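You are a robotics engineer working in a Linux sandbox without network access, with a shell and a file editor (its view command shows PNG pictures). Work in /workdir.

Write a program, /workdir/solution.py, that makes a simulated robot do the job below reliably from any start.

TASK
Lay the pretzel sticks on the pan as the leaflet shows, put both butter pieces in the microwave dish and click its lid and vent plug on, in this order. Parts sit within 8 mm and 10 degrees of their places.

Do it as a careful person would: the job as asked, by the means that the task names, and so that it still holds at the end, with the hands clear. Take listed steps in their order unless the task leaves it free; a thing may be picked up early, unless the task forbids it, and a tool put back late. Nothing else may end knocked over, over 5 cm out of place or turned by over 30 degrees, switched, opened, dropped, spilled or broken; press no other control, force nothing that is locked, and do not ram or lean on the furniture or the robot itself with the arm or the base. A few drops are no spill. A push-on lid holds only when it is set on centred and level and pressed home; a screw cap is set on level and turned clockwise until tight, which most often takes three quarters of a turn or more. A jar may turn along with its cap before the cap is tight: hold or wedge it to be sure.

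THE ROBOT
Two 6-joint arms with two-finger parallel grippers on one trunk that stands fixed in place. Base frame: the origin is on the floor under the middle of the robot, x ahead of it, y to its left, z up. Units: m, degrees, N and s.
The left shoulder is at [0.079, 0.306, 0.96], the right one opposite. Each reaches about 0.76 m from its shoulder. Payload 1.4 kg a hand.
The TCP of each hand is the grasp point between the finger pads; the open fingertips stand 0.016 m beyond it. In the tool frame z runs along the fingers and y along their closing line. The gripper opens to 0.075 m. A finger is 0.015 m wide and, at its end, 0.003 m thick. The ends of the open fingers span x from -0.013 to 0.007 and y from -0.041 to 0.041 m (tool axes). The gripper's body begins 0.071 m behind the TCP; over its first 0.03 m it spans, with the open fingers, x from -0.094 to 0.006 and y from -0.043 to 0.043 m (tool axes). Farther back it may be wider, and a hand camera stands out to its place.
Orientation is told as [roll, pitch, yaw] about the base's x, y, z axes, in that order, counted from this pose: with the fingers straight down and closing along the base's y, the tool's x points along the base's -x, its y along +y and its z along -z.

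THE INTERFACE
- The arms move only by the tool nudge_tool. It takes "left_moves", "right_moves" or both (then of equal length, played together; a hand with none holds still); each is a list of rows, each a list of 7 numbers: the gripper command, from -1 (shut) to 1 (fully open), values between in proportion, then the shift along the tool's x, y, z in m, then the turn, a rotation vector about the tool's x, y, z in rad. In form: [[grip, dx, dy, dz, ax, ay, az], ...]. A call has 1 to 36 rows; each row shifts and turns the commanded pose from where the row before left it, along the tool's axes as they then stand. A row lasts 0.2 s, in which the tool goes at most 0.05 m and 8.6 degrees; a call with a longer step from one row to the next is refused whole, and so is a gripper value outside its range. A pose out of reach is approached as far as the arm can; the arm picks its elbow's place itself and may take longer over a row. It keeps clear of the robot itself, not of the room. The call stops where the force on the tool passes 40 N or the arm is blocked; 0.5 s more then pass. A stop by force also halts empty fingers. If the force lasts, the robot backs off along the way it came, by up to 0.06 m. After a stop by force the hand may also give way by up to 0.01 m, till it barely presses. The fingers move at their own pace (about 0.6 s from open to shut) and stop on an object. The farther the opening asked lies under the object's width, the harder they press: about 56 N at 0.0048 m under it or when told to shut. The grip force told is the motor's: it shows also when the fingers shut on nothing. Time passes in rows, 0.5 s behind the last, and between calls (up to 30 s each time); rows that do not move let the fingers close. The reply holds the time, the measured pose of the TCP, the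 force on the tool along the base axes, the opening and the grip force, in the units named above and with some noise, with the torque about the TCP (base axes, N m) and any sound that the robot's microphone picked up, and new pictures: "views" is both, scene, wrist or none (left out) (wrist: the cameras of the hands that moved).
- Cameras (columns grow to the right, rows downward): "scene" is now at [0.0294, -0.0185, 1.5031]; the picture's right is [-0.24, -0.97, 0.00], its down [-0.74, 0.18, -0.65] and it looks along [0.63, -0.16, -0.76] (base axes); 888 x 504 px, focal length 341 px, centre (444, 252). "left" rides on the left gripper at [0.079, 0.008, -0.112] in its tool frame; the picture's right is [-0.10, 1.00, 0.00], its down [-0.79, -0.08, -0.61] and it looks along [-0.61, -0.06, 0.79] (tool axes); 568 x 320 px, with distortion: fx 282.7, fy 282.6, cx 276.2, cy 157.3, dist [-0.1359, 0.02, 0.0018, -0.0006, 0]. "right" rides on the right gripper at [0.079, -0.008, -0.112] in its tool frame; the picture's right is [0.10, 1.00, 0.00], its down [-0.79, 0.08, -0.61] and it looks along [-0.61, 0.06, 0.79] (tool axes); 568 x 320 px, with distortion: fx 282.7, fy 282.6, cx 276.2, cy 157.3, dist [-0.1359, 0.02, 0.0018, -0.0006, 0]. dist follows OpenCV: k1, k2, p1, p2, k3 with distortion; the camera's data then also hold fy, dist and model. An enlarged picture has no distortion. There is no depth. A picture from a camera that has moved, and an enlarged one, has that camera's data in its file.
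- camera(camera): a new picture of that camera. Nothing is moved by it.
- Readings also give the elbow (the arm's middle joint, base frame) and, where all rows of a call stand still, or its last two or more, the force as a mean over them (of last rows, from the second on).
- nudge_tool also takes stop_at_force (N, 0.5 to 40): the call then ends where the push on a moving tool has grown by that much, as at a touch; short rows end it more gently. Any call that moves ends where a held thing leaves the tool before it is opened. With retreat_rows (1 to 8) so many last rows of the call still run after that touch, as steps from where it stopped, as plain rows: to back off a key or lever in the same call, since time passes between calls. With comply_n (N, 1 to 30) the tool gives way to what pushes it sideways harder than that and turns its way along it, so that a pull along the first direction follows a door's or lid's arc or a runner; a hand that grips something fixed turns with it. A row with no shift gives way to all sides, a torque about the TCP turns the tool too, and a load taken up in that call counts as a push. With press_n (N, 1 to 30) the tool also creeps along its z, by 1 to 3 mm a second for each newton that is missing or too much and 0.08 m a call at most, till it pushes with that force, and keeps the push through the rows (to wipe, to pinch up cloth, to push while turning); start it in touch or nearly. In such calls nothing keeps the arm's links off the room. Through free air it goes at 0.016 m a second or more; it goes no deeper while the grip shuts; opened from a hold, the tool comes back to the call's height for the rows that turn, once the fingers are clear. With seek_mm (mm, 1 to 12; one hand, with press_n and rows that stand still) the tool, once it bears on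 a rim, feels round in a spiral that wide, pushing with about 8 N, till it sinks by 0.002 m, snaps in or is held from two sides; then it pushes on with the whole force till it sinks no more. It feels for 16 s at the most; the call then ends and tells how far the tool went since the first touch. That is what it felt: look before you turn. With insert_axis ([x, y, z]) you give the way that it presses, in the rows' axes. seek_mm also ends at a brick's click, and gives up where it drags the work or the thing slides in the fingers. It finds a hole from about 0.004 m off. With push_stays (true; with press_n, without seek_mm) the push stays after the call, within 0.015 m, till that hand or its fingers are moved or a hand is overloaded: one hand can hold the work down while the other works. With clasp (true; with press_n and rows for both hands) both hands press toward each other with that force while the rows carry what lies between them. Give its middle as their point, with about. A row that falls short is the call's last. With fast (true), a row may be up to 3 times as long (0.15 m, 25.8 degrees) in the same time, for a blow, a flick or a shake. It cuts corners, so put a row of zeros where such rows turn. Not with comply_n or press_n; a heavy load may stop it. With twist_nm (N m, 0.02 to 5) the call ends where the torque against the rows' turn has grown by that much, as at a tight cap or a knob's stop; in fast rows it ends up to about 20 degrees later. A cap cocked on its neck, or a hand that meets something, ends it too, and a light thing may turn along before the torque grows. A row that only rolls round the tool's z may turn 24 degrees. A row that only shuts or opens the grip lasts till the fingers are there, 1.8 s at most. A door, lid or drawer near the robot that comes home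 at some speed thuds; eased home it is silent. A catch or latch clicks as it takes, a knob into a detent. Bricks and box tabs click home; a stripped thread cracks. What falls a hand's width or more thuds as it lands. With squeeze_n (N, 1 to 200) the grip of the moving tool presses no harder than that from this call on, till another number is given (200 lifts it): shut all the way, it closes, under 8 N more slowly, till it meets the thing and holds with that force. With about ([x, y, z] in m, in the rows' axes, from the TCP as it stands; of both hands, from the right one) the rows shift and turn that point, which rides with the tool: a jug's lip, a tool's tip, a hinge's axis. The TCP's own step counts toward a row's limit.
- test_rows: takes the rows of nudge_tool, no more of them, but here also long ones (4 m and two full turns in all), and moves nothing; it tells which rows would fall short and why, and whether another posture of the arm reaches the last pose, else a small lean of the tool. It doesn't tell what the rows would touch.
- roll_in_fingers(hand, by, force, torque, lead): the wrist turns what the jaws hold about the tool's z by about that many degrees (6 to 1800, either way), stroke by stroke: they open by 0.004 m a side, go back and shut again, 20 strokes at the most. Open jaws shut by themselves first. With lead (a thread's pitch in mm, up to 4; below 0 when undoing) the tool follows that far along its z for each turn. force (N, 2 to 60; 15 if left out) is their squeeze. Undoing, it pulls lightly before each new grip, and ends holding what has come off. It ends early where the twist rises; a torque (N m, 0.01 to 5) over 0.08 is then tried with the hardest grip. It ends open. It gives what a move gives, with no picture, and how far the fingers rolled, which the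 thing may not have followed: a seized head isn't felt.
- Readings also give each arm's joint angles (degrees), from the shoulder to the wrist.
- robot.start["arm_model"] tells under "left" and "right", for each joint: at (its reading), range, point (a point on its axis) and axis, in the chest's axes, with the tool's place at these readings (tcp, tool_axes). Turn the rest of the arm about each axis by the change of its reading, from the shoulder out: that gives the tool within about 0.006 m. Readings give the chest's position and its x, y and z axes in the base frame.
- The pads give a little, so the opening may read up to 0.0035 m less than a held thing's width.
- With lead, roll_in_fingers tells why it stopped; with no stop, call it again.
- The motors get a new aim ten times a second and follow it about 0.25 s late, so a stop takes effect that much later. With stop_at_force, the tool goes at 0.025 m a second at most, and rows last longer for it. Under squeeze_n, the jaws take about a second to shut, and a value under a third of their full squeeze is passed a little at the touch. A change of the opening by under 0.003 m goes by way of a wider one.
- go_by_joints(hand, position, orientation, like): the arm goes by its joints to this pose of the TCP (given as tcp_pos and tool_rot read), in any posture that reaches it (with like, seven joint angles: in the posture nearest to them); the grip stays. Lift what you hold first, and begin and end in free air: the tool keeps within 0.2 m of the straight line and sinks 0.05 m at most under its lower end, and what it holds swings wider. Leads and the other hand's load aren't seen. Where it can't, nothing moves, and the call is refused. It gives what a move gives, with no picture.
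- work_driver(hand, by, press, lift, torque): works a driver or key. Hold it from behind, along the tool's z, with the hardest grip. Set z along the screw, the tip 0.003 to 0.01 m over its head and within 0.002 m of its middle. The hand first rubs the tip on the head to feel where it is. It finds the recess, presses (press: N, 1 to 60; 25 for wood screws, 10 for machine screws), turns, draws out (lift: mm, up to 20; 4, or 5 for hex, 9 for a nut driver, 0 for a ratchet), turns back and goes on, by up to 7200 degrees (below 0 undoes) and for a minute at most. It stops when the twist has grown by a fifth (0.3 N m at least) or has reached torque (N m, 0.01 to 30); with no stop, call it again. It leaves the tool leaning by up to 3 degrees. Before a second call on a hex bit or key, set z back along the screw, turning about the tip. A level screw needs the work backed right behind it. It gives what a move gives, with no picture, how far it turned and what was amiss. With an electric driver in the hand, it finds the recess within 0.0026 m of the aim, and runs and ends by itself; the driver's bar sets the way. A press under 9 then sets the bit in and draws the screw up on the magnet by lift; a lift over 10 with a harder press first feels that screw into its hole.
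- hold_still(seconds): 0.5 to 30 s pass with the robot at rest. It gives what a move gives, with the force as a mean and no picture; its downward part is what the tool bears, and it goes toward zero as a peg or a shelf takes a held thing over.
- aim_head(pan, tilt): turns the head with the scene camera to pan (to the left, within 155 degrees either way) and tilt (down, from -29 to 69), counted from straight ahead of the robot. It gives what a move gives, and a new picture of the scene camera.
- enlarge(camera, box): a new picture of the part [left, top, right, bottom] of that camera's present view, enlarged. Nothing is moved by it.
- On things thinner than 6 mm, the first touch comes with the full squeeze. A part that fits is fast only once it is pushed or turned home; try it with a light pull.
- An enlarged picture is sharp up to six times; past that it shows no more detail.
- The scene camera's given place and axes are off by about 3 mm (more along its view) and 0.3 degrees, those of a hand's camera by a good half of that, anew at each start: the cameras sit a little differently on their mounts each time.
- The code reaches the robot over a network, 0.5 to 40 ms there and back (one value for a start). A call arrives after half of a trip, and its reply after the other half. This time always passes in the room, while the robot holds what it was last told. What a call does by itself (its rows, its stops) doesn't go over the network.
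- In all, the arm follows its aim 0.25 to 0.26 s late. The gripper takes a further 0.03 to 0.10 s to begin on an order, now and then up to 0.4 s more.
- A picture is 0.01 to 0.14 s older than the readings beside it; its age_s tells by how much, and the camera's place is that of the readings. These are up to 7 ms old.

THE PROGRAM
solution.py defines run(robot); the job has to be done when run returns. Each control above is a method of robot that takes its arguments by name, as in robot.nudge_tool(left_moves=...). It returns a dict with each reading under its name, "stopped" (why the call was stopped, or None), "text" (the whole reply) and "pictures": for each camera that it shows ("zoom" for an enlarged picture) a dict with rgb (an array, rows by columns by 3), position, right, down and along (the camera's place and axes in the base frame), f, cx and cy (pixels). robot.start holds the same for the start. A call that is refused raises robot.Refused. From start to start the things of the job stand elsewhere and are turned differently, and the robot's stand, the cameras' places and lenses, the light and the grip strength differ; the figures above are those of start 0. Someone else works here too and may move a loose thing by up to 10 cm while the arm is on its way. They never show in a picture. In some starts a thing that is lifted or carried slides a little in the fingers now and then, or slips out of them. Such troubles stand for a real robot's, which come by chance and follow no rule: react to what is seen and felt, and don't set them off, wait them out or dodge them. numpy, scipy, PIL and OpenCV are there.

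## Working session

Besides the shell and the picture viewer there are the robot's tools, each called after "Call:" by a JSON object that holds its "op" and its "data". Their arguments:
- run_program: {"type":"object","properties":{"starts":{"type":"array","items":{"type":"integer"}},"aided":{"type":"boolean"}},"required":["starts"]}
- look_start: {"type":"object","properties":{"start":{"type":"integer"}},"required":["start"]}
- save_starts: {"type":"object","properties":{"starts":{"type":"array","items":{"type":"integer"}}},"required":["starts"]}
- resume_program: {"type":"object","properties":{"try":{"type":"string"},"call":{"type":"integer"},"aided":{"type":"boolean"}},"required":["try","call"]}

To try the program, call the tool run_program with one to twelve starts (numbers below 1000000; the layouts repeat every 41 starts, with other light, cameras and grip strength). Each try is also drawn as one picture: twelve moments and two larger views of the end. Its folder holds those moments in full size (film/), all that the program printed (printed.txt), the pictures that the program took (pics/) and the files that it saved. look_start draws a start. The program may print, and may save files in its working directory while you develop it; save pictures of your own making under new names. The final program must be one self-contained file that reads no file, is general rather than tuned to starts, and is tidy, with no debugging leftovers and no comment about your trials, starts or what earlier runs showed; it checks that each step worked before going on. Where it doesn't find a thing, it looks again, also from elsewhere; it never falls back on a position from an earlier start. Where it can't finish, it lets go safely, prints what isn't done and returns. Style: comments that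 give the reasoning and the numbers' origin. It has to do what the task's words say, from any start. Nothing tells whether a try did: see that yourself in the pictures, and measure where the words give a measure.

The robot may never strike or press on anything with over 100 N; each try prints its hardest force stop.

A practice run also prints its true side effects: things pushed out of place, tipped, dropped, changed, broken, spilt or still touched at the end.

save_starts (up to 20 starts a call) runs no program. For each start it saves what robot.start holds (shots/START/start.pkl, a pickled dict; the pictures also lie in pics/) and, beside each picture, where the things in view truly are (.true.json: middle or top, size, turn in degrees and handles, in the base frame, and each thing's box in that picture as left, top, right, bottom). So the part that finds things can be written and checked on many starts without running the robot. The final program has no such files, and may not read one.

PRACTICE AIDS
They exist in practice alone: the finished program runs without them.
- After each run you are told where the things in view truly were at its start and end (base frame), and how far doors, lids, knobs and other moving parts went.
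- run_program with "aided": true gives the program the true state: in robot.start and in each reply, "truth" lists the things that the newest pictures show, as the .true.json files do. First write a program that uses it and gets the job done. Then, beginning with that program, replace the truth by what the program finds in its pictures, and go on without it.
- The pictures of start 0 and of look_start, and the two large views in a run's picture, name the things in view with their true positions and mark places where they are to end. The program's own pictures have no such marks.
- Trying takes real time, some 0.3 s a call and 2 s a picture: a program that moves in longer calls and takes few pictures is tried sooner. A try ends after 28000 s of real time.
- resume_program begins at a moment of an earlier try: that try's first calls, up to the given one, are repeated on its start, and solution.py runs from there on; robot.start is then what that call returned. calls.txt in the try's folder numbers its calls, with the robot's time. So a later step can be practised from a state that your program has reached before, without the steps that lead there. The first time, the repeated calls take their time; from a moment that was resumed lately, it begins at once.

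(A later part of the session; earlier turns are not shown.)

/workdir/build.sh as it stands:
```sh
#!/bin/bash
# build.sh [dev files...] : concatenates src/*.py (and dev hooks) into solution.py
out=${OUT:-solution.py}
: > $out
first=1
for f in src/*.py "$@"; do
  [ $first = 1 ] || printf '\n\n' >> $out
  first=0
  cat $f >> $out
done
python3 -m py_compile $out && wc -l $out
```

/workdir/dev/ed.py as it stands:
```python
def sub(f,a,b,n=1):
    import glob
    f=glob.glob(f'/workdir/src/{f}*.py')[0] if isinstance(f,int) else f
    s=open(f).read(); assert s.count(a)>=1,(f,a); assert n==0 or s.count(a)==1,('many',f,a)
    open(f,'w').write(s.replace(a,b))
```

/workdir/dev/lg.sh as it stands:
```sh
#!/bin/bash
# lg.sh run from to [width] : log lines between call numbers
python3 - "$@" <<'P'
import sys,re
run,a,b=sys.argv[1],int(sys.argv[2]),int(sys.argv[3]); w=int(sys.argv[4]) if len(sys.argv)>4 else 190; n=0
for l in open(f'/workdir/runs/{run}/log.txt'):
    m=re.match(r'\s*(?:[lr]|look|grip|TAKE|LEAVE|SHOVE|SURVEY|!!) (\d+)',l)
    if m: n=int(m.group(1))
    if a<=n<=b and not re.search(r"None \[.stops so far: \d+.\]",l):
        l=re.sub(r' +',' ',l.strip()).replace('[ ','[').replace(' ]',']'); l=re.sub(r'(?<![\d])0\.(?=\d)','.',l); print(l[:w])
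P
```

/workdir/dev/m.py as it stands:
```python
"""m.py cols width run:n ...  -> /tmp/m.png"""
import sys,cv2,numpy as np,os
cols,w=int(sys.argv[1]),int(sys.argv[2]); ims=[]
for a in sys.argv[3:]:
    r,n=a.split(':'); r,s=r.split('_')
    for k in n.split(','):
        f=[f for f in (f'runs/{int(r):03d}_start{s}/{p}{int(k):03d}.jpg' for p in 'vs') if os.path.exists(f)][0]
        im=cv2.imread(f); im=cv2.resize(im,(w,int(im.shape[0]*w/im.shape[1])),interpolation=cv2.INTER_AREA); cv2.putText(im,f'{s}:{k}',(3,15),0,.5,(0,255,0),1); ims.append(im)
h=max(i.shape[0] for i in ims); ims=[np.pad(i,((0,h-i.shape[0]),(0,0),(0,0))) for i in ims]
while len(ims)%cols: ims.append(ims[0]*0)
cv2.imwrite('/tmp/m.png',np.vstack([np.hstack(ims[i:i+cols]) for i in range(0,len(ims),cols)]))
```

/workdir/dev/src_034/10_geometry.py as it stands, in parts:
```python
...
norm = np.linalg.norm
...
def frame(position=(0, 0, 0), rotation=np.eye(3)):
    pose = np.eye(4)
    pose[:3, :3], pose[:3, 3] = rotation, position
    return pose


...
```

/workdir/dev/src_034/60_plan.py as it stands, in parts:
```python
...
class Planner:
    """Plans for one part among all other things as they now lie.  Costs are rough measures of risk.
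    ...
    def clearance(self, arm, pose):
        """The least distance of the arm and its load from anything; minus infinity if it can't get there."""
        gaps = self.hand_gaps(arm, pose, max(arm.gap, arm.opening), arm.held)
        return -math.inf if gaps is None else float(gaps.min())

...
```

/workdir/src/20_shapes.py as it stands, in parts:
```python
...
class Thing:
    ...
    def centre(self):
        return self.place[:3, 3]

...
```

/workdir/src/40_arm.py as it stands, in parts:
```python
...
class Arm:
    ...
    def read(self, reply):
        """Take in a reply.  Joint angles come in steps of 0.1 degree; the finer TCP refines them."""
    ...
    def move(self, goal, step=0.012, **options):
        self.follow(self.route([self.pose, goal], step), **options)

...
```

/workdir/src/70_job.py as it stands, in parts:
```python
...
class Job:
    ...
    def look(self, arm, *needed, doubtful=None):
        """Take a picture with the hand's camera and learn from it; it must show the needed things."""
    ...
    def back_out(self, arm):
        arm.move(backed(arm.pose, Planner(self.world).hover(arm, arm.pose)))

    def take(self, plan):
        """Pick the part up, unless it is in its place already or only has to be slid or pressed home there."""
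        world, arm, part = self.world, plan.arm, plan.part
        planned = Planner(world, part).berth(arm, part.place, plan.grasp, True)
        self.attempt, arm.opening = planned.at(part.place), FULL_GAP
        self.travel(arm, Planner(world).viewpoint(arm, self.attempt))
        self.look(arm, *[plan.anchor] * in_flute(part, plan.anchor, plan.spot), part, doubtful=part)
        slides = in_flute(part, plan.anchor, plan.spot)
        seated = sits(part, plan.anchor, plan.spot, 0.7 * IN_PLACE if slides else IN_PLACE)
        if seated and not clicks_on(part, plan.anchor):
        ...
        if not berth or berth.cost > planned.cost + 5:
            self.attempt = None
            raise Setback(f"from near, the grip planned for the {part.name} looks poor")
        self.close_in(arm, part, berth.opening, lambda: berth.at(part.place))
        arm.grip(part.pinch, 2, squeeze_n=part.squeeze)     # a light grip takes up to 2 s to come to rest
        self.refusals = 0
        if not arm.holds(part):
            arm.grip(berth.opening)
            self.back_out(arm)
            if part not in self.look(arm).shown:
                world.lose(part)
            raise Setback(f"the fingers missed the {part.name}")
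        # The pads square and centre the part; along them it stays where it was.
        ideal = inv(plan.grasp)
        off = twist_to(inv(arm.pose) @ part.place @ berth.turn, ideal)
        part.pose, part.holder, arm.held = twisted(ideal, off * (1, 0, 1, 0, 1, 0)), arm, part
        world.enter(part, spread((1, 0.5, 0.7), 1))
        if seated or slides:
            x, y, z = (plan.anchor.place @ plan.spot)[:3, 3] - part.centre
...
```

```bash
cd /workdir && dev/lg.sh 034_start123 84 96 200; ls runs/034_start123/v0[89]*; python3 dev/m.py 2 640 34_123:$(ls runs/034_start123/ | grep -E '^v0(8[4-9]|9[0-5])' | sed 's/v0//;s/.jpg//' | paste -sd,)
```

```text
l 84 n14 (.417 .406 .804 p39 y13 r-0) miss [-2.2 1.6 -2.5 .2 .4 -0.] F [-.1 -.1 1.9] gap 74.9
look 85 d [2.7 -1.3 .9 -.5 -.3 -0.] | DB 33/.74/7.3, SS 55/.52/3.8, xSS 56/.37/4.2, RS 35/.58/1.2, xRS 49/.37/.4, SS 76/.51/3.0
grip 86 (.0445,) {} gap 44.2 .1
l 87 n3 (.456 .416 .786 p39 y13 r-0) miss [1.7 1.1 .4 .4 -.2 -.1] F [-3.1 -1.1 1.2] gap 44.2
look 88 d [.2 -.1 -.2 .1 .1 -0.] | DB 22/.76/2.2, SS 40/.60/1.1, xSS 69/.29/2.4, SS 66/.57/1.1, xRS 33/.40/.6
l 89 n2 (.457 .416 .783 p39 y13 r-1) miss [.6 .2 -.1 .2 -.1 0.] F [.6 -.1 1.4] gap 44.2
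l 90 n4 (.457 .416 .769 p39 y13 r-1) miss [-1. -.4 -.8 0. .2 -0.] F [.4 -.3 1.5] gap 44.2
l 91 n2 (.457 .416 .760 p39 y13 r-1) miss [-.2 -.1 -.3 .1 .1 -0.] F [-.6 .4 2.2] gap 44.2
grip 92 (.02, 2) {'squeeze_n': 2.0} gap 22.1 4.8
SETBACK the salted stick has left the fingers
l 93 n3 (.458 .416 .786 p40 y13 r-1) miss [-1.1 -.3 -1.6 0. -.1 0.] F [.1 .1 -2.6] gap 20.2
!! 95 None ['heard: thud']
grip 95 (.0305,) {} gap 30.4 .0
l 96 n5 (.457 .416 .825 p40 y13 r-1) miss [.2 -.2 -.8 .1 -.3 -0.] F [.7 -1.1 -2.3] gap 30.4
runs/034_start123/v085.jpg
runs/034_start123/v088.jpg
```

View /tmp/m.png

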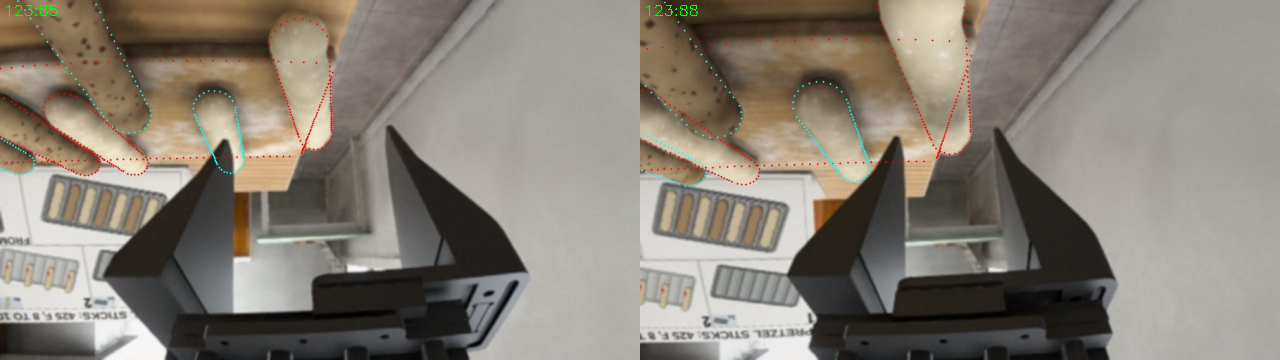

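```bash
cd /workdir && grep -n "def clearance" -A14 src/60_plan.py && grep -n "def move" -A8 src/40_arm.py && grep -n "def settle" -A16 src/40_arm.py && grep -n "def follow" -A42 src/40_arm.py && grep -n "def furniture" -A14 src/20_shapes.py
```

```text
122:    def clearance(self, arm, pose):
123-        """The least distance of the arm and its load from anything; minus infinity if it can't get there."""
124-        gaps = self.hand_gaps(arm, pose, max(arm.gap, arm.opening), arm.held)
125-        return -math.inf if gaps is None else float(gaps.min())
126-
127-    def hover(self, arm, goal):
128-        """How far over a grip the hand pauses: so that the fingertips clear every part's top, if the shelf allows."""
129-        gaps = self.hand_gaps(arm, backed(goal, HOVER), FULL_GAP)
130-        return HOVER if gaps is None or gaps[SHELF] > 0.008 else HOVER / 2
131-
132-    def strain(self, arm, pose):
133-        """The cost of working at this pose: near the end of the arm's reach, or where it went wrong before."""
134-        spare = arm.spare_reach(pose)
135-        spare = spare and min(spare, arm.spare_reach(raised(pose, 0.04)))
136-        if spare < 0.0008:
281:    def move(self, goal, step=0.012, **options):
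282-        self.follow(self.route([self.pose, goal], step), **options)
283-
284-    def miss(self, goal):
285-        """How far the tool is off: sideways, or half as much as in height, or 1 mm a degree."""
286-        off = twist_to(goal, self.pose)
287-        return max(norm(off[:2]), abs(off[2]) / 1.5, norm(off[3:]) / DEG * MM)
288-
289-    def caught(self, goal):
293:    def settle(self, goal, tolerance, tries, **options):
294-        """The joints stick and slip in steps worth about 1 mm, so aim again until it is near enough."""
295-        for _ in range(tries):
296-            if self.miss(goal) < tolerance:
297-                break
298-            self.move(goal, 0.006, **options)
299-
300-    def grip(self, opening, seconds=0.4, **options):
301-        self.opening = opening
302-        self.send(np.zeros((round(seconds / 0.2), 6)), **options)
303-
304-    def holds(self, part):
305-        """Whether something of about the part's width keeps the fingers from the opening asked."""
306-        return 0.6 * part.width < self.gap < 1.15 * part.width and self.gap + self.squeeze * DOUGH_GIVE > self.opening + 0.002
232:    def follow(self, poses, push=None):
233-        """Go through true poses, a row each.  With `push` it ends in touch, bearing down with that force.
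234-
235-        Friction makes each joint trail its command by a nearly constant angle, so the command
236-        leads by that much in the way that the joint is going.  The lead is learnt in free air.
237-        """
238-        if self.command is None:
239-            self.synchronise()
240-        if self.solve(poses[-1]) is None:
241-            raise Setback(f"the {self.name} arm can't reach that far")
242-        commands, last, before = [], self.joints, self.joints
243-        path = braked([before] + [joints for joints in map(self.solve, poses) if joints is not None])
244-        lift = self.slope[2] / STIFFNESS            # the lead that makes the tool pull up with 1 N
245-        weight = self.held.weight if self.held else 0
246-        way, run = np.zeros(6), np.zeros(6)
247-        for number, joints in enumerate(path, 1):
248-            step = joints - last
249-            run = np.where(step * run < -1e-9, step, run + step)    # travel since the last reversal
250-            way = np.where(np.abs(run) > 0.06 * DEG, np.sign(run), 0)
251-            lead = np.where(way > 0, self.lag[1], np.where(way < 0, self.lag[0], self.lag.mean(0)))
252-            lead += lift * (weight - (push or 0) * number / len(path))
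253-            commands.append(self.chain(joints + lead, self.seat)[2])
254-            last = joints
255-        self.aim(commands + commands[-1:])
256-        if push is None:
257-            for row, sign in enumerate((-1, 1)):
258-                learnt = self.lag[row] + 0.5 * (last - self.joints) * (way == sign)
259-                self.lag[row] = np.clip(learnt, sign * FRICTION_LAG - 0.7 * DEG, sign * FRICTION_LAG + 0.7 * DEG)
260-        moved = np.where(np.abs(run) > 0.6 * DEG, run, self.joints - before)
261-        self.play = np.clip(self.play + moved / (0.15 * DEG), -1, 1)
262-        self.correct(0)
263-        if self.held and not self.holds(self.held):
264-            raise Setback(f"the {self.held.name} has left the fingers")
265-
266-    def strength(self):
267-        """How hard it can bear down here.  It counts as blocked once its command leads by 0.13 m or 0.2 rad."""
268-        lead = self.slope @ (self.slope[2] / STIFFNESS)
269-        return min(0.12 / norm(lead[:3]), 0.18 / np.abs(self.slope[2] / STIFFNESS)[3:].max())
270-
271-    @staticmethod
272-    def route(corners, step):
273-        """Straight legs through these poses, at most `step` a row (turns count at 0.3 m of lever), easing in and out."""
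274-        lengths = [max(norm(b[:3, 3] - a[:3, 3]), 0.3 * norm(tool_angles(b) - tool_angles(a)), 1e-9)
396:def furniture(corner):
397-    """The obstacles that are no part of the job, placed from the table's front left corner; the tall ones are a little oversize."""
398-    spans = [((0.0, 0.0, 0.6), (0.8, -2.0, TABLE)),             # the table
399-             ((0.035, -0.620, TABLE), (0.081, -0.666, 0.738)),  # the plug's rest, which always stands here
400-             ((0.332, -0.337, 1.018), (0.9, -2.0, 1.12)),       # the shelf that overhangs it
401-             ((0.040, -0.980, TABLE), (0.31, -1.6, 0.775)),     # the rack to the right, with its slats
402-             ((0.205, -0.980, TABLE), (0.29, -1.6, 0.860)),     # its gabled boards: shoulders
403-             ((0.205, -1.020, TABLE), (0.29, -1.6, 0.950))]     # and peaks
404-    return [Box.between(low, high).at(flat(*corner, 0)) for low, high in spans]
405-
406-
407-def ground_under(points, supports):
408-    """Height of the topmost solid at each point's x and y."""
409-    heights, middle = np.full(len(points), TABLE), points.mean(0)
410-    for box in supports:
```

```bash
cd /workdir && python3 - <<'E'
exec(open('dev/ed.py').read())
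sub(70,'''    def take(self, plan):
''','''    def draw_in(self, arm):
        """Draw a gripped part 3 cm clear of the table's edge, so that a slip on lifting can't drop it on the floor."""
        inward, planner = np.array([1, -1]), Planner(self.world, arm.held)
        way = inward * np.clip(0.03 - inward * (arm.held.centre[:2] - self.world.corner), 0, 0.016)
        goal = frame((*way, 0)) @ arm.pose
        if norm(way) > 0.006 and planner.clearance(arm, goal) > min(planner.clearance(arm, arm.pose) - 0.001, 0.004):
            arm.move(goal, 0.006, push=0)

    def take(self, plan):
''')
sub(70,'''        else:
            self.back_out(arm)
            self.look(arm, doubtful=part)''','''        else:
            self.draw_in(arm)
            self.back_out(arm)
            self.look(arm, doubtful=part)''')
E
./build.sh dev/hooks.py
```

```text
2496 solution.py
```

Call:
{"op": "run_program", "data": {"starts": [205,206,207,208,209,210,211,212,213,214,215,216]}}

```text
start 205: the program ran to its end; ended at 826 s after 380 calls; force stops 0; side effects: none; picture: runs/037_start205/film.png
truly, at the start (base frame, m): fluted pan middle [0.531, -0.096, 0.734], turned -91.0 degrees; salted pretzel stick middle [0.465, 0.412, 0.751], turned 12.0 degrees; rye pretzel stick middle [0.533, 0.212, 0.751], turned -1.0 degrees; salted pretzel stick middle [0.535, 0.353, 0.751], turned -1.0 degrees; rye pretzel stick middle [0.415, 0.302, 0.746], turned -1.0 degrees; salted pretzel stick middle [0.381, -0.075, 0.737], turned 97.0 degrees; rye pretzel stick middle [0.525, 0.156, 0.751], turned 172.0 degrees; salted pretzel stick middle [0.534, 0.259, 0.751], turned 0.0 degrees; microwave dish middle [0.496, -0.404, 0.748], turned -92.0 degrees;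 whole butter stick middle [0.396, -0.437, 0.747], turned -95.0 degrees; half butter stick middle [0.391, -0.332, 0.747], turned 82.0 degrees; microwave dish lid middle [0.595, -0.405, 0.737], turned -90.0 degrees; vent plug middle [0.33, -0.319, 0.736], turned 46.0 degrees; plug rest middle [0.377, -0.21, 0.731], turned -90.0 degrees; butter board middle [0.399, -0.392, 0.728], turned -95.0 degrees; dough board middle [0.532, 0.259, 0.732], turned -90.0 degrees
truly, at the end (base frame, m): fluted pan middle [0.531, -0.097, 0.734], turned -91.0 degrees; salted pretzel stick middle [0.53, -0.141, 0.741], turned -1.0 degrees; rye pretzel stick middle [0.528, -0.015, 0.741], turned -1.0 degrees; salted pretzel stick middle [0.531, -0.056, 0.741], turned -1.0 degrees; rye pretzel stick middle [0.529, -0.098, 0.741], turned -2.0 degrees; salted pretzel stick middle [0.528, -0.221, 0.741], turned -2.0 degrees; rye pretzel stick middle [0.525, -0.179, 0.741], turned -1.0 degrees; salted pretzel stick middle [0.533, 0.025, 0.741], turned -2.0 degrees; microwave dish middle [0.489, -0.404, 0.748], turned -90.0 degrees; whole butter stick middle [0.491, -0.368, 0.745], turned -90.0 degrees; half butter stick middle [0.49, -0.471, 0.745], turned -90.0 degrees; microwave dish lid middle [0.489, -0.404, 0.778], turned -90.0 degrees; vent plug middle [0.489, -0.404, 0.793], turned -42.0 degrees; caddy handle middle [0.392, -0.655, 0.751], turned 0.0 degrees; butter board middle [0.399, -0.392, 0.728], turned -95.0 degrees; caddy slat middle [0.447, -0.65, 0.753], turned -90.0 degrees
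All done.

start 206: the program ran to its end; ended at 821 s after 294 calls; force stops 0; side effects: none; picture: runs/037_start206/film.png
truly, at the start (base frame, m): fluted pan middle [0.533, -0.019, 0.734], turned -91.0 degrees; salted pretzel stick middle [0.573, 0.499, 0.751], turned -6.0 degrees; rye pretzel stick middle [0.526, 0.291, 0.751], turned -5.0 degrees; salted pretzel stick middle [0.538, 0.432, 0.751], turned -5.0 degrees; rye pretzel stick middle [0.386, 0.424, 0.737], turned -97.0 degrees; salted pretzel stick middle [0.376, 0.231, 0.737], turned 100.0 degrees; rye pretzel stick middle [0.523, 0.197, 0.751], turned -4.0 degrees; salted pretzel stick middle [0.531, 0.338, 0.751], turned -4.0 degrees; microwave dish middle [0.487, -0.316, 0.748], turned -90.0 degrees; whole butter stick middle [0.399, -0.354, 0.747], turned -89.0 degrees; half butter stick middle [0.397, -0.232, 0.747], turned -89.0 degrees; microwave dish lid middle [0.624, -0.325, 0.737], turned -84.0 degrees; vent plug middle [0.333, -0.409, 0.736], turned -144.0 degrees; plug rest middle [0.377, -0.11, 0.731], turned -90.0 degrees; butter board middle [0.399, -0.309, 0.728], turned -89.0 degrees; dough board middle [0.528, 0.338, 0.732], turned -94.0 degrees
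truly, at the end (base frame, m): fluted pan middle [0.533, -0.019, 0.734], turned -91.0 degrees; salted pretzel stick middle [0.573, 0.499, 0.751], turned -6.0 degrees; rye pretzel stick middle [0.526, 0.291, 0.751], turned -5.0 degrees; salted pretzel stick middle [0.529, -0.058, 0.741], turned -1.0 degrees; rye pretzel stick middle [0.386, 0.424, 0.737], turned -97.0 degrees; salted pretzel stick middle [0.531, -0.139, 0.741], turned -1.0 degrees; rye pretzel stick middle [0.523, 0.197, 0.751], turned -4.0 degrees; salted pretzel stick middle [0.532, 0.022, 0.741], turned -2.0 degrees; microwave dish middle [0.487, -0.316, 0.748], turned -90.0 degrees; whole butter stick middle [0.399, -0.354, 0.747], turned -89.0 degrees; half butter stick middle [0.397, -0.232, 0.747], turned -89.0 degrees; microwave dish lid middle [0.624, -0.325, 0.737], turned -84.0 degrees; vent plug middle [0.333, -0.409, 0.736], turned -144.0 degrees; caddy handle middle [0.392, -0.555, 0.751], turned 0.0 degrees; caddy slat middle [0.447, -0.55, 0.753], turned -90.0 degrees; butter board middle [0.399, -0.309, 0.728], turned -89.0 degrees
Setback: the salted stick is not where it was expected
Setback: the salted stick is not where it was expected
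Setback: the salted stick is not where it was expected
Setback: the salted stick is not where it was expected
Setback: the salted stick is not where it was expected
Setback: the fingers missed the salted stick
Setback: the salted stick is not where it was expected
Setback: the salted stick is not where it was expected
Setback: no salted stick is to be seen
Setback: the salted stick is not where it was expected
Not done: the salted stick, and all that comes after it.

start 207: the program ran to its end; ended at 812 s after 371 calls; force stops 0; side effects: none; picture: runs/037_start207/film.png
truly, at the start (base frame, m): fluted pan middle [0.57, 0.045, 0.734], turned -90.0 degrees; salted pretzel stick middle [0.563, 0.535, 0.751], turned 2.0 degrees; rye pretzel stick middle [0.57, 0.347, 0.751], turned 1.0 degrees; salted pretzel stick middle [0.568, 0.488, 0.751], turned 1.0 degrees; rye pretzel stick middle [0.561, 0.441, 0.751], turned 3.0 degrees; salted pretzel stick middle [0.525, 0.269, 0.751], turned -26.0 degrees; rye pretzel stick middle [0.41, 0.314, 0.737], turned -87.0 degrees; salted pretzel stick middle [0.57, 0.394, 0.751], turned 1.0 degrees; microwave dish middle [0.545, -0.226, 0.748], turned -92.0 degrees; whole butter stick middle [0.428, -0.285, 0.747], turned 147.0 degrees; half butter stick middle [0.456, -0.156, 0.747], turned -139.0 degrees; microwave dish lid middle [0.642, -0.259, 0.737], turned -91.0 degrees; vent plug middle [0.432, 0.056, 0.736], turned 152.0 degrees; plug rest middle [0.427, -0.06, 0.731], turned -90.0 degrees; butter board middle [0.44, -0.255, 0.728], turned -90.0 degrees; dough board middle [0.567, 0.394, 0.732], turned -88.0 degrees
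truly, at the end (base frame, m): fluted pan middle [0.57, 0.044, 0.734], turned -90.0 degrees; salted pretzel stick middle [0.57, 0.004, 0.741], turned 0.0 degrees; rye pretzel stick middle [0.569, -0.038, 0.741], turned 0.0 degrees; salted pretzel stick middle [0.57, 0.085, 0.741], turned 0.0 degrees; rye pretzel stick middle [0.569, 0.044, 0.741], turned 0.0 degrees; salted pretzel stick middle [0.57, -0.077, 0.741], turned 0.0 degrees; rye pretzel stick middle [0.569, 0.126, 0.741], turned -180.0 degrees; salted pretzel stick middle [0.568, 0.168, 0.741], turned 0.0 degrees; microwave dish middle [0.546, -0.227, 0.748], turned -92.0 degrees; whole butter stick middle [0.546, -0.192, 0.745], turned -91.0 degrees; half butter stick middle [0.544, -0.291, 0.745], turned 88.0 degrees; microwave dish lid middle [0.546, -0.227, 0.778], turned -92.0 degrees; vent plug middle [0.546, -0.227, 0.793], turned -5.0 degrees; caddy handle middle [0.442, -0.505, 0.751], turned 0.0 degrees; caddy slat middle [0.497, -0.5, 0.753], turned -90.0 degrees; caddy slat middle [0.542, -0.5, 0.753], turned -90.0 degrees
Setback: from near, the grip planned for the vent plug looks poor
All done.

start 208: the program ran to its end; ended at 906 s after 393 calls; force stops 0; side effects: none; picture: runs/037_start208/film.png
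truly, at the start (base frame, m): fluted pan middle [0.414, -0.098, 0.734], turned -85.0 degrees; salted pretzel stick middle [0.41, 0.389, 0.751], turned 0.0 degrees; rye pretzel stick middle [0.411, 0.201, 0.751], turned -1.0 degrees; salted pretzel stick middle [0.414, 0.342, 0.751], turned -1.0 degrees; rye pretzel stick middle [0.405, 0.295, 0.751], turned 1.0 degrees; salted pretzel stick middle [0.288, 0.11, 0.746], turned 169.0 degrees; rye pretzel stick middle [0.268, 0.25, 0.737], turned -108.0 degrees; salted pretzel stick middle [0.413, 0.248, 0.751], turned 0.0 degrees; microwave dish middle [0.382, -0.398, 0.748], turned -84.0 degrees; whole butter stick middle [0.286, -0.452, 0.747], turned -90.0 degrees; half butter stick middle [0.286, -0.298, 0.747], turned 152.0 degrees; microwave dish lid middle [0.496, -0.405, 0.737], turned -95.0 degrees; vent plug middle [0.28, -0.065, 0.736], turned -91.0 degrees; plug rest middle [0.277, -0.21, 0.731], turned -90.0 degrees; dough board middle [0.41, 0.248, 0.732], turned -90.0 degrees; butter board middle [0.285, -0.407, 0.728], turned -90.0 degrees
truly, at the end (base frame, m): fluted pan middle [0.444, -0.12, 0.734], turned -85.0 degrees; salted pretzel stick middle [0.449, -0.159, 0.741], turned 5.0 degrees; rye pretzel stick middle [0.444, -0.12, 0.741], turned 4.0 degrees; salted pretzel stick middle [0.441, -0.081, 0.741], turned 5.0 degrees; rye pretzel stick middle [0.437, -0.038, 0.741], turned 5.0 degrees; salted pretzel stick middle [0.455, -0.243, 0.741], turned 5.0 degrees; rye pretzel stick middle [0.454, -0.202, 0.741], turned -175.0 degrees; salted pretzel stick middle [0.434, 0.002, 0.741], turned 5.0 degrees; microwave dish middle [0.369, -0.398, 0.748], turned -91.0 degrees; whole butter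 stick middle [0.372, -0.362, 0.745], turned 89.0 degrees; half butter stick middle [0.365, -0.464, 0.745], turned 89.0 degrees; microwave dish lid middle [0.505, -0.423, 0.737], turned -90.0 degrees; vent plug middle [0.28, -0.065, 0.736], turned -91.0 degrees; butter board middle [0.285, -0.407, 0.728], turned -90.0 degrees; caddy handle middle [0.292, -0.655, 0.751], turned 0.0 degrees; caddy slat middle [0.347, -0.65, 0.753], turned -90.0 degrees
Setback: the pan was moved while the arms were being calibrated on it
Setback: the dish is not where it was expected
Setback: the right arm can't get over its goal
Setback: the right arm can't get over its goal
Setback: the right arm can't get over its goal
Setback: the right arm can't get over its goal
Setback: the right arm can't get over its goal
Setback: the right arm can't get over its goal
Setback: the right arm can't get over its goal
Setback: the right arm can't get over its goal
Setback: the right arm can't get over its goal
Setback: the right arm can't get over its goal
Setback: the right arm can't get over its goal
Setback: the right arm can't get over its goal
Setback: the right arm can't get over its goal
Setback: the right arm can't get over its goal
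Setback: the right arm can't get over its goal
Setback: the right arm can't get over its goal
Setback: the right arm can't get over its goal
Setback: the right arm can't get over its goal
Setback: the right arm can't get over its goal
Setback: the right arm can't get over its goal
Setback: the right arm can't get over its goal
Setback: the right arm can't get over its goal
Setback: the right arm can't get over its goal
Setback: the right arm can't get over its goal
Setback: the right arm can't get over its goal
Setback: the right arm can't get over its goal
Setback: the right arm can't get over its goal
Setback: the right arm can't get over its goal
Not done: the dish, and all that comes after it.

start 209: the program ran to its end; ended at 1250 s after 297 calls; force stops 0; side effects: none; picture: runs/037_start209/film.png
truly, at the start (base frame, m): fluted pan middle [0.439, -0.042, 0.734], turned -90.0 degrees; salted pretzel stick middle [0.437, 0.443, 0.751], turned -5.0 degrees; rye pretzel stick middle [0.425, 0.301, 0.751], turned -152.0 degrees; salted pretzel stick middle [0.437, 0.396, 0.751], turned -6.0 degrees; rye pretzel stick middle [0.275, 0.303, 0.737], turned 87.0 degrees; salted pretzel stick middle [0.413, 0.21, 0.751], turned -4.0 degrees; rye pretzel stick middle [0.418, 0.162, 0.751], turned -5.0 degrees; salted pretzel stick middle [0.248, 0.125, 0.737], turned -82.0 degrees; microwave dish middle [0.38, -0.347, 0.748], turned -93.0 degrees; whole butter stick middle [0.27, -0.403, 0.747], turned -93.0 degrees; half butter stick middle [0.245, -0.285, 0.747], turned 43.0 degrees; microwave dish lid middle [0.48, -0.369, 0.737], turned -89.0 degrees; vent plug middle [0.267, -0.064, 0.736], turned 2.0 degrees; dough board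 middle [0.425, 0.303, 0.732], turned -95.0 degrees; butter board middle [0.273, -0.358, 0.728], turned -93.0 degrees; plug rest middle [0.277, -0.16, 0.731], turned -90.0 degrees
truly, at the end (base frame, m): fluted pan middle [0.439, -0.042, 0.734], turned -90.0 degrees; salted pretzel stick middle [0.437, -0.165, 0.741], turned 0.0 degrees; rye pretzel stick middle [0.425, 0.301, 0.751], turned -152.0 degrees; salted pretzel stick middle [0.437, 0.396, 0.751], turned -6.0 degrees; rye pretzel stick middle [0.275, 0.303, 0.737], turned 87.0 degrees; salted pretzel stick middle [0.413, 0.209, 0.751], turned -4.0 degrees; rye pretzel stick middle [0.433, -0.082, 0.741], turned -1.0 degrees; salted pretzel stick middle [0.441, -0.001, 0.741], turned 0.0 degrees; microwave dish middle [0.38, -0.347, 0.748], turned -93.0 degrees; whole butter stick middle [0.27, -0.403, 0.747], turned -93.0 degrees; half butter stick middle [0.245, -0.285, 0.747], turned 43.0 degrees; microwave dish lid middle [0.48, -0.369, 0.737], turned -89.0 degrees; vent plug middle [0.267, -0.064, 0.736], turned 2.0 degrees; caddy handle middle [0.292, -0.605, 0.751], turned 0.0 degrees; caddy slat middle [0.347, -0.6, 0.753], turned -90.0 degrees; butter board middle [0.273, -0.358, 0.728], turned -93.0 degrees
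Setback: the salted stick is not where it was expected
Setback: the salted stick is not where it was expected
Setback: the fingers missed the salted stick
Setback: from near, the grip planned for the salted stick looks poor
Setback: the salted stick is not where it was expected
Setback: the salted stick is not where it was expected
Setback: the salted stick is not where it was expected
Setback: the salted stick is not where it was expected
Setback: from near, the grip planned for the salted stick looks poor
Setback: from near, the grip planned for the salted stick looks poor
Setback: the fingers missed the salted stick
Setback: the fingers missed the salted stick
Setback: the salted stick is not where it was expected
Setback: no way is found to put a salted stick in its place
Setback: no way is found to put a salted stick in its place
Setback: no way is found to put a salted stick in its place
Setback: no way is found to put a salted stick in its place
Setback: no way is found to put a salted stick in its place
Setback: no way is found to put a salted stick in its place
Setback: no way is found to put a salted stick in its place
Setback: no way is found to put a salted stick in its place
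Setback: no way is found to put a salted stick in its place
Setback: no way is found to put a salted stick in its place
Not done: the salted stick, and all that comes after it.

start 210: the program ran to its end; ended at 1045 s after 437 calls; force stops 0; side effects: none; picture: runs/037_start210/film.png
truly, at the start (base frame, m): fluted pan middle [0.472, -0.049, 0.734], turned -90.0 degrees; salted pretzel stick middle [0.46, 0.439, 0.751], turned 0.0 degrees; rye pretzel stick middle [0.326, 0.11, 0.737], turned -81.0 degrees; salted pretzel stick middle [0.565, 0.399, 0.737], turned 92.0 degrees; rye pretzel stick middle [0.339, 0.329, 0.737], turned 102.0 degrees; salted pretzel stick middle [0.491, 0.204, 0.751], turned -2.0 degrees; rye pretzel stick middle [0.464, 0.132, 0.751], turned -1.0 degrees; salted pretzel stick middle [0.447, 0.342, 0.751], turned 138.0 degrees; microwave dish middle [0.434, -0.358, 0.748], turned -83.0 degrees; whole butter stick middle [0.328, -0.393, 0.747], turned 100.0 degrees; half butter stick middle [0.305, -0.245, 0.746], turned -57.0 degrees; microwave dish lid middle [0.545, -0.368, 0.737], turned -93.0 degrees; vent plug middle [0.329, -0.044, 0.736], turned -108.0 degrees; dough board middle [0.46, 0.298, 0.732], turned -90.0 degrees; butter board middle [0.34, -0.355, 0.728], turned -90.0 degrees; plug rest middle [0.327, -0.16, 0.731], turned -90.0 degrees
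truly, at the end (base frame, m): fluted pan middle [0.472, -0.049, 0.734], turned -90.0 degrees; salted pretzel stick middle [0.472, -0.173, 0.741], turned 0.0 degrees; rye pretzel stick middle [0.472, -0.13, 0.741], turned 180.0 degrees; salted pretzel stick middle [0.474, 0.075, 0.741], turned -1.0 degrees; rye pretzel stick middle [0.475, 0.034, 0.741], turned 180.0 degrees; salted pretzel stick middle [0.471, -0.008, 0.741], turned 0.0 degrees; rye pretzel stick middle [0.472, -0.049, 0.741], turned 0.0 degrees; salted pretzel stick middle [0.472, -0.09, 0.741], turned 180.0 degrees; microwave dish middle [0.423, -0.359, 0.748], turned -90.0 degrees; whole butter stick middle [0.423, -0.323, 0.745], turned 91.0 degrees; half butter stick middle [0.426, -0.428, 0.745], turned 90.0 degrees; microwave dish lid middle [0.506, -0.329, 0.737], turned -89.0 degrees; vent plug middle [0.329, -0.044, 0.736], turned -108.0 degrees; caddy handle middle [0.342, -0.605, 0.751], turned 0.0 degrees; caddy slat middle [0.397, -0.6, 0.753], turned -90.0 degrees; butter board middle [0.34, -0.355, 0.728], turned -90.0 degrees
Setback: the left arm stopped in row 5 (left hand): the held thing left the tool; the commanded pose is now the measured one
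Setback: the dish is not where it was expected
Setback: the lid is on but hasn't clicked
Setback: the dish is not where it was expected
Setback: the dish is not where it was expected
Setback: no way is found to put a whole butter stick in its place
Setback: no way is found to put a whole butter stick in its place
Setback: no way is found to put a whole butter stick in its place
Setback: no way is found to put a whole butter stick in its place
Setback: no way is found to put a whole butter stick in its place
Setback: no way is found to put a whole butter stick in its place
Setback: no way is found to put a whole butter stick in its place
Setback: no way is found to put a whole butter stick in its place
Setback: no way is found to put a whole butter stick in its place
Not done: the whole butter stick, and all that comes after it.

start 211: the program ran to its end; ended at 868 s after 396 calls; force stops 0; side effects: none; picture: runs/037_start211/film.png
truly, at the start (base frame, m): fluted pan middle [0.587, -0.007, 0.734], turned -88.0 degrees; salted pretzel stick middle [0.502, 0.479, 0.751], turned 0.0 degrees; rye pretzel stick middle [0.581, 0.291, 0.751], turned 0.0 degrees; salted pretzel stick middle [0.426, 0.362, 0.737], turned 100.0 degrees; rye pretzel stick middle [0.574, 0.385, 0.751], turned 2.0 degrees; salted pretzel stick middle [0.576, 0.244, 0.751], turned 2.0 degrees; rye pretzel stick middle [0.585, 0.198, 0.751], turned 0.0 degrees; salted pretzel stick middle [0.582, 0.338, 0.751], turned 0.0 degrees; microwave dish middle [0.547, -0.32, 0.748], turned -89.0 degrees; whole butter stick middle [0.442, -0.346, 0.747], turned -123.0 degrees; half butter stick middle [0.413, 0.021, 0.741], turned -69.0 degrees; microwave dish lid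 middle [0.645, -0.305, 0.737], turned -90.0 degrees; vent plug middle [0.408, -0.051, 0.736], turned -38.0 degrees; plug rest middle [0.427, -0.11, 0.731], turned -90.0 degrees; butter board middle [0.437, -0.304, 0.728], turned -95.0 degrees; caddy handle middle [0.442, -0.555, 0.751], turned 0.0 degrees
truly, at the end (base frame, m): fluted pan middle [0.588, -0.007, 0.734], turned -88.0 degrees; salted pretzel stick middle [0.592, -0.049, 0.741], turned 2.0 degrees; rye pretzel stick middle [0.585, -0.007, 0.741], turned 2.0 degrees; salted pretzel stick middle [0.597, -0.129, 0.741], turned -178.0 degrees; rye pretzel stick middle [0.587, -0.092, 0.741], turned 2.0 degrees; salted pretzel stick middle [0.584, 0.034, 0.741], turned 2.0 degrees; rye pretzel stick middle [0.583, 0.075, 0.741], turned 2.0 degrees; salted pretzel stick middle [0.583, 0.115, 0.741], turned 2.0 degrees; microwave dish middle [0.544, -0.32, 0.748], turned -90.0 degrees; whole butter stick middle [0.543, -0.285, 0.745], turned -90.0 degrees; half butter stick middle [0.545, -0.386, 0.745], turned 91.0 degrees; microwave dish lid middle [0.544, -0.321, 0.779], turned -90.0 degrees; vent plug middle [0.544, -0.321, 0.794], turned -171.0 degrees; caddy handle middle [0.442, -0.555, 0.751], turned 0.0 degrees; caddy slat middle [0.497, -0.55, 0.753], turned -90.0 degrees; butter board middle [0.437, -0.304, 0.728], turned -95.0 degrees
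Setback: the left arm stopped in row 4 (left hand): the held thing left the tool; the commanded pose is now the measured one
All done.

start 212: the program ran to its end; ended at 798 s after 365 calls; force stops 0; side effects: none; picture: runs/037_start212/film.png
truly, at the start (base frame, m): fluted pan middle [0.577, -0.017, 0.734], turned -92.0 degrees; salted pretzel stick middle [0.56, 0.489, 0.751], turned 0.0 degrees; rye pretzel stick middle [0.561, 0.301, 0.751], turned -1.0 degrees; salted pretzel stick middle [0.564, 0.442, 0.751], turned -1.0 degrees; rye pretzel stick middle [0.555, 0.395, 0.751], turned 1.0 degrees; salted pretzel stick middle [0.598, 0.346, 0.751], turned 3.0 degrees; rye pretzel stick middle [0.425, 0.345, 0.737], turned -103.0 degrees; salted pretzel stick middle [0.423, 0.147, 0.737], turned 74.0 degrees; microwave dish middle [0.55, -0.298, 0.748], turned -91.0 degrees; whole butter stick middle [0.43, -0.268, 0.747], turned -106.0 degrees; half butter stick middle [0.403, -0.054, 0.741], turned 176.0 degrees; microwave dish lid middle [0.647, -0.297, 0.737], turned -89.0 degrees; vent plug middle [0.439, 0.012, 0.736], turned 103.0 degrees; plug rest middle [0.427, -0.11, 0.731], turned -90.0 degrees; butter board middle [0.423, -0.295, 0.728], turned -93.0 degrees; dough board middle [0.56, 0.348, 0.732], turned -90.0 degrees
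truly, at the end (base frame, m): fluted pan middle [0.577, -0.018, 0.734], turned -92.0 degrees; salted pretzel stick middle [0.576, -0.059, 0.741], turned -2.0 degrees; rye pretzel stick middle [0.574, -0.017, 0.741], turned -3.0 degrees; salted pretzel stick middle [0.575, 0.024, 0.741], turned -2.0 degrees; rye pretzel stick middle [0.569, -0.102, 0.741], turned -3.0 degrees; salted pretzel stick middle [0.583, 0.105, 0.741], turned -2.0 degrees; rye pretzel stick middle [0.58, 0.064, 0.741], turned 177.0 degrees; salted pretzel stick middle [0.572, -0.141, 0.741], turned -2.0 degrees; microwave dish middle [0.55, -0.298, 0.748], turned -91.0 degrees; whole butter stick middle [0.551, -0.261, 0.745], turned 89.0 degrees; half butter stick middle [0.551, -0.364, 0.745], turned 90.0 degrees; microwave dish lid middle [0.55, -0.298, 0.779], turned -91.0 degrees; vent plug middle [0.55, -0.298, 0.794], turned 28.0 degrees; caddy handle middle [0.442, -0.555, 0.751], turned 0.0 degrees; caddy slat middle [0.497, -0.55, 0.753], turned -90.0 degrees; butter board middle [0.423, -0.295, 0.728], turned -93.0 degrees
Setback: the salted stick is not where it was expected
All done.

start 213: the program ran to its end; ended at 773 s after 345 calls; force stops 0; side effects: none; picture: runs/037_start213/film.png
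truly, at the start (base frame, m): fluted pan middle [0.418, -0.157, 0.734], turned -86.0 degrees; salted pretzel stick middle [0.43, 0.337, 0.751], turned -8.0 degrees; rye pretzel stick middle [0.404, 0.151, 0.751], turned -9.0 degrees; salted pretzel stick middle [0.427, 0.29, 0.751], turned -9.0 degrees; rye pretzel stick middle [0.411, 0.245, 0.751], turned -7.0 degrees; salted pretzel stick middle [0.392, 0.105, 0.751], turned -7.0 degrees; rye pretzel stick middle [0.253, 0.034, 0.737], turned 98.0 degrees; salted pretzel stick middle [0.412, 0.197, 0.751], turned -9.0 degrees; microwave dish middle [0.39, -0.46, 0.748], turned -87.0 degrees; whole butter stick middle [0.25, -0.523, 0.746], turned 69.0 degrees; half butter stick middle [0.29, -0.378, 0.747], turned -90.0 degrees; microwave dish lid middle [0.495, -0.455, 0.737], turned -90.0 degrees; vent plug middle [0.234, -0.433, 0.736], turned 86.0 degrees; plug rest middle [0.277, -0.26, 0.731], turned -90.0 degrees; butter board middle [0.29, -0.455, 0.728], turned -90.0 degrees; dough board middle [0.409, 0.197, 0.732], turned -98.0 degrees
truly, at the end (base frame, m): fluted pan middle [0.419, -0.157, 0.734], turned -86.0 degrees; salted pretzel stick middle [0.415, -0.117, 0.741], turned 4.0 degrees; rye pretzel stick middle [0.417, -0.158, 0.741], turned 3.0 degrees; salted pretzel stick middle [0.41, -0.034, 0.741], turned 4.0 degrees; rye pretzel stick middle [0.411, -0.076, 0.741], turned 4.0 degrees; salted pretzel stick middle [0.425, -0.28, 0.741], turned 4.0 degrees; rye pretzel stick middle [0.424, -0.238, 0.741], turned 3.0 degrees; salted pretzel stick middle [0.421, -0.2, 0.741], turned 3.0 degrees; microwave dish middle [0.39, -0.46, 0.748], turned -87.0 degrees; whole butter stick middle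 [0.389, -0.425, 0.745], turned 93.0 degrees; half butter stick middle [0.394, -0.526, 0.745], turned -87.0 degrees; microwave dish lid middle [0.39, -0.46, 0.778], turned -87.0 degrees; vent plug middle [0.39, -0.46, 0.793], turned -122.0 degrees; butter board middle [0.29, -0.455, 0.728], turned -90.0 degrees; caddy handle middle [0.292, -0.705, 0.751], turned 0.0 degrees; caddy slat middle [0.347, -0.7, 0.753], turned -90.0 degrees
All done.

start 214: the program ran to its end; ended at 753 s after 342 calls; force stops 0; side effects: none; picture: runs/037_start214/film.png
truly, at the start (base frame, m): fluted pan middle [0.464, -0.067, 0.734], turned 90.0 degrees; salted pretzel stick middle [0.471, 0.412, 0.751], turned 0.0 degrees; rye pretzel stick middle [0.33, 0.288, 0.737], turned 88.0 degrees; salted pretzel stick middle [0.475, 0.365, 0.751], turned -1.0 degrees; rye pretzel stick middle [0.466, 0.318, 0.751], turned 1.0 degrees; salted pretzel stick middle [0.468, 0.2, 0.751], turned -13.0 degrees; rye pretzel stick middle [0.366, 0.133, 0.748], turned -2.0 degrees; salted pretzel stick middle [0.474, 0.271, 0.751], turned -1.0 degrees; microwave dish middle [0.444, -0.344, 0.748], turned -93.0 degrees; whole butter stick middle [0.324, -0.401, 0.747], turned -99.0 degrees; half butter stick middle [0.32, -0.073, 0.741], turned 87.0 degrees; microwave dish lid middle [0.545, -0.355, 0.737], turned -90.0 degrees; vent plug middle [0.322, 0.011, 0.736], turned -27.0 degrees; plug rest middle [0.327, -0.16, 0.731], turned -90.0 degrees; dough board middle [0.471, 0.271, 0.732], turned -90.0 degrees; butter board middle [0.332, -0.356, 0.728], turned -99.0 degrees
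truly, at the end (base frame, m): fluted pan middle [0.464, -0.067, 0.734], turned 90.0 degrees; salted pretzel stick middle [0.464, -0.108, 0.741], turned 0.0 degrees; rye pretzel stick middle [0.461, 0.015, 0.741], turned 0.0 degrees; salted pretzel stick middle [0.463, 0.056, 0.741], turned 0.0 degrees; rye pretzel stick middle [0.461, -0.067, 0.741], turned 0.0 degrees; salted pretzel stick middle [0.462, -0.193, 0.741], turned 0.0 degrees; rye pretzel stick middle [0.463, -0.148, 0.741], turned 0.0 degrees; salted pretzel stick middle [0.465, -0.026, 0.741], turned 0.0 degrees; microwave dish middle [0.428, -0.344, 0.748], turned -90.0 degrees; whole butter stick middle [0.429, -0.306, 0.745], turned -90.0 degrees; half butter stick middle [0.429, -0.408, 0.745], turned -90.0 degrees; microwave dish lid middle [0.428, -0.344, 0.778], turned -90.0 degrees; vent plug middle [0.428, -0.344, 0.793], turned -133.0 degrees; caddy handle middle [0.342, -0.605, 0.751], turned 0.0 degrees; caddy slat middle [0.397, -0.6, 0.753], turned -90.0 degrees; butter board middle [0.332, -0.356, 0.728], turned -99.0 degrees
Setback: the dish is not where it was expected
All done.

start 215: the program ran to its end; ended at 746 s after 340 calls; force stops 0; side effects: none; picture: runs/037_start215/film.png
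truly, at the start (base frame, m): fluted pan middle [0.47, -0.105, 0.734], turned -90.0 degrees; salted pretzel stick middle [0.403, 0.373, 0.751], turned 3.0 degrees; rye pretzel stick middle [0.413, 0.185, 0.751], turned 2.0 degrees; salted pretzel stick middle [0.409, 0.326, 0.751], turned 2.0 degrees; rye pretzel stick middle [0.402, 0.279, 0.751], turned 4.0 degrees; salted pretzel stick middle [0.297, 0.042, 0.737], turned -101.0 degrees; rye pretzel stick middle [0.42, 0.091, 0.751], turned 2.0 degrees; salted pretzel stick middle [0.285, 0.245, 0.737], turned -72.0 degrees; microwave dish middle [0.439, -0.431, 0.748], turned -90.0 degrees; whole butter stick middle [0.341, -0.448, 0.747], turned -87.0 degrees; half butter stick middle [0.304, -0.346, 0.747], turned 29.0 degrees; microwave dish lid middle [0.562, -0.426, 0.737], turned -91.0 degrees; vent plug middle [0.312, -0.104, 0.736], turned 25.0 degrees; butter board middle [0.339, -0.403, 0.728], turned -87.0 degrees; dough board middle [0.409, 0.232, 0.732], turned -87.0 degrees; plug rest middle [0.327, -0.21, 0.731], turned -90.0 degrees
truly, at the end (base frame, m): fluted pan middle [0.47, -0.105, 0.734], turned -90.0 degrees; salted pretzel stick middle [0.47, -0.064, 0.741], turned 0.0 degrees; rye pretzel stick middle [0.47, -0.105, 0.741], turned 0.0 degrees; salted pretzel stick middle [0.47, 0.017, 0.741], turned 0.0 degrees; rye pretzel stick middle [0.47, -0.024, 0.741], turned 0.0 degrees; salted pretzel stick middle [0.469, -0.228, 0.741], turned 180.0 degrees; rye pretzel stick middle [0.469, -0.187, 0.741], turned 0.0 degrees; salted pretzel stick middle [0.47, -0.146, 0.741], turned 180.0 degrees; microwave dish middle [0.439, -0.431, 0.748], turned -90.0 degrees; whole butter stick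 middle [0.44, -0.395, 0.745], turned -90.0 degrees; half butter stick middle [0.439, -0.499, 0.745], turned 90.0 degrees; microwave dish lid middle [0.439, -0.431, 0.778], turned -90.0 degrees; vent plug middle [0.439, -0.431, 0.793], turned 83.0 degrees; caddy handle middle [0.342, -0.655, 0.751], turned 0.0 degrees; butter board middle [0.339, -0.403, 0.728], turned -87.0 degrees; caddy slat middle [0.397, -0.65, 0.753], turned -90.0 degrees
All done.

start 216: the program ran to its end; ended at 810 s after 360 calls; force stops 0; side effects: none; picture: runs/037_start216/film.png
truly, at the start (base frame, m): fluted pan middle [0.42, -0.063, 0.734], turned -92.0 degrees; salted pretzel stick middle [0.41, 0.439, 0.751], turned 0.0 degrees; rye pretzel stick middle [0.291, 0.255, 0.737], turned 98.0 degrees; salted pretzel stick middle [0.414, 0.392, 0.751], turned -1.0 degrees; rye pretzel stick middle [0.405, 0.345, 0.751], turned 1.0 degrees; salted pretzel stick middle [0.401, 0.246, 0.751], turned -173.0 degrees; rye pretzel stick middle [0.302, 0.136, 0.748], turned -10.0 degrees; salted pretzel stick middle [0.413, 0.298, 0.751], turned 0.0 degrees; microwave dish middle [0.396, -0.352, 0.748], turned -88.0 degrees; whole butter stick middle [0.292, -0.397, 0.747], turned -95.0 degrees; half butter stick middle [0.303, -0.276, 0.747], turned -95.0 degrees; microwave dish lid middle [0.495, -0.355, 0.737], turned -90.0 degrees; vent plug middle [0.299, -0.017, 0.736], turned 75.0 degrees; butter board middle [0.296, -0.352, 0.728], turned -95.0 degrees; plug rest middle [0.277, -0.16, 0.731], turned -90.0 degrees; dough board middle [0.41, 0.298, 0.732], turned -90.0 degrees
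truly, at the end (base frame, m): fluted pan middle [0.42, -0.064, 0.734], turned -92.0 degrees; salted pretzel stick middle [0.419, -0.105, 0.741], turned -2.0 degrees; rye pretzel stick middle [0.422, 0.018, 0.741], turned 178.0 degrees; salted pretzel stick middle [0.421, -0.024, 0.741], turned -2.0 degrees; rye pretzel stick middle [0.418, -0.064, 0.741], turned -2.0 degrees; salted pretzel stick middle [0.421, -0.187, 0.741], turned 179.0 degrees; rye pretzel stick middle [0.417, -0.146, 0.741], turned 179.0 degrees; salted pretzel stick middle [0.424, 0.058, 0.741], turned -2.0 degrees; microwave dish middle [0.382, -0.354, 0.748], turned -89.0 degrees; whole butter stick middle [0.383, -0.317, 0.745], turned -89.0 degrees; half butter stick middle [0.383, -0.419, 0.745], turned 91.0 degrees; microwave dish lid middle [0.382, -0.354, 0.778], turned -89.0 degrees; vent plug middle [0.382, -0.354, 0.793], turned -178.0 degrees; caddy handle middle [0.292, -0.605, 0.751], turned 0.0 degrees; caddy slat middle [0.347, -0.6, 0.753], turned -90.0 degrees; caddy end board middle [0.439, -0.6, 0.837], turned 0.0 degrees
Setback: the dish is not where it was expected
All done.
```

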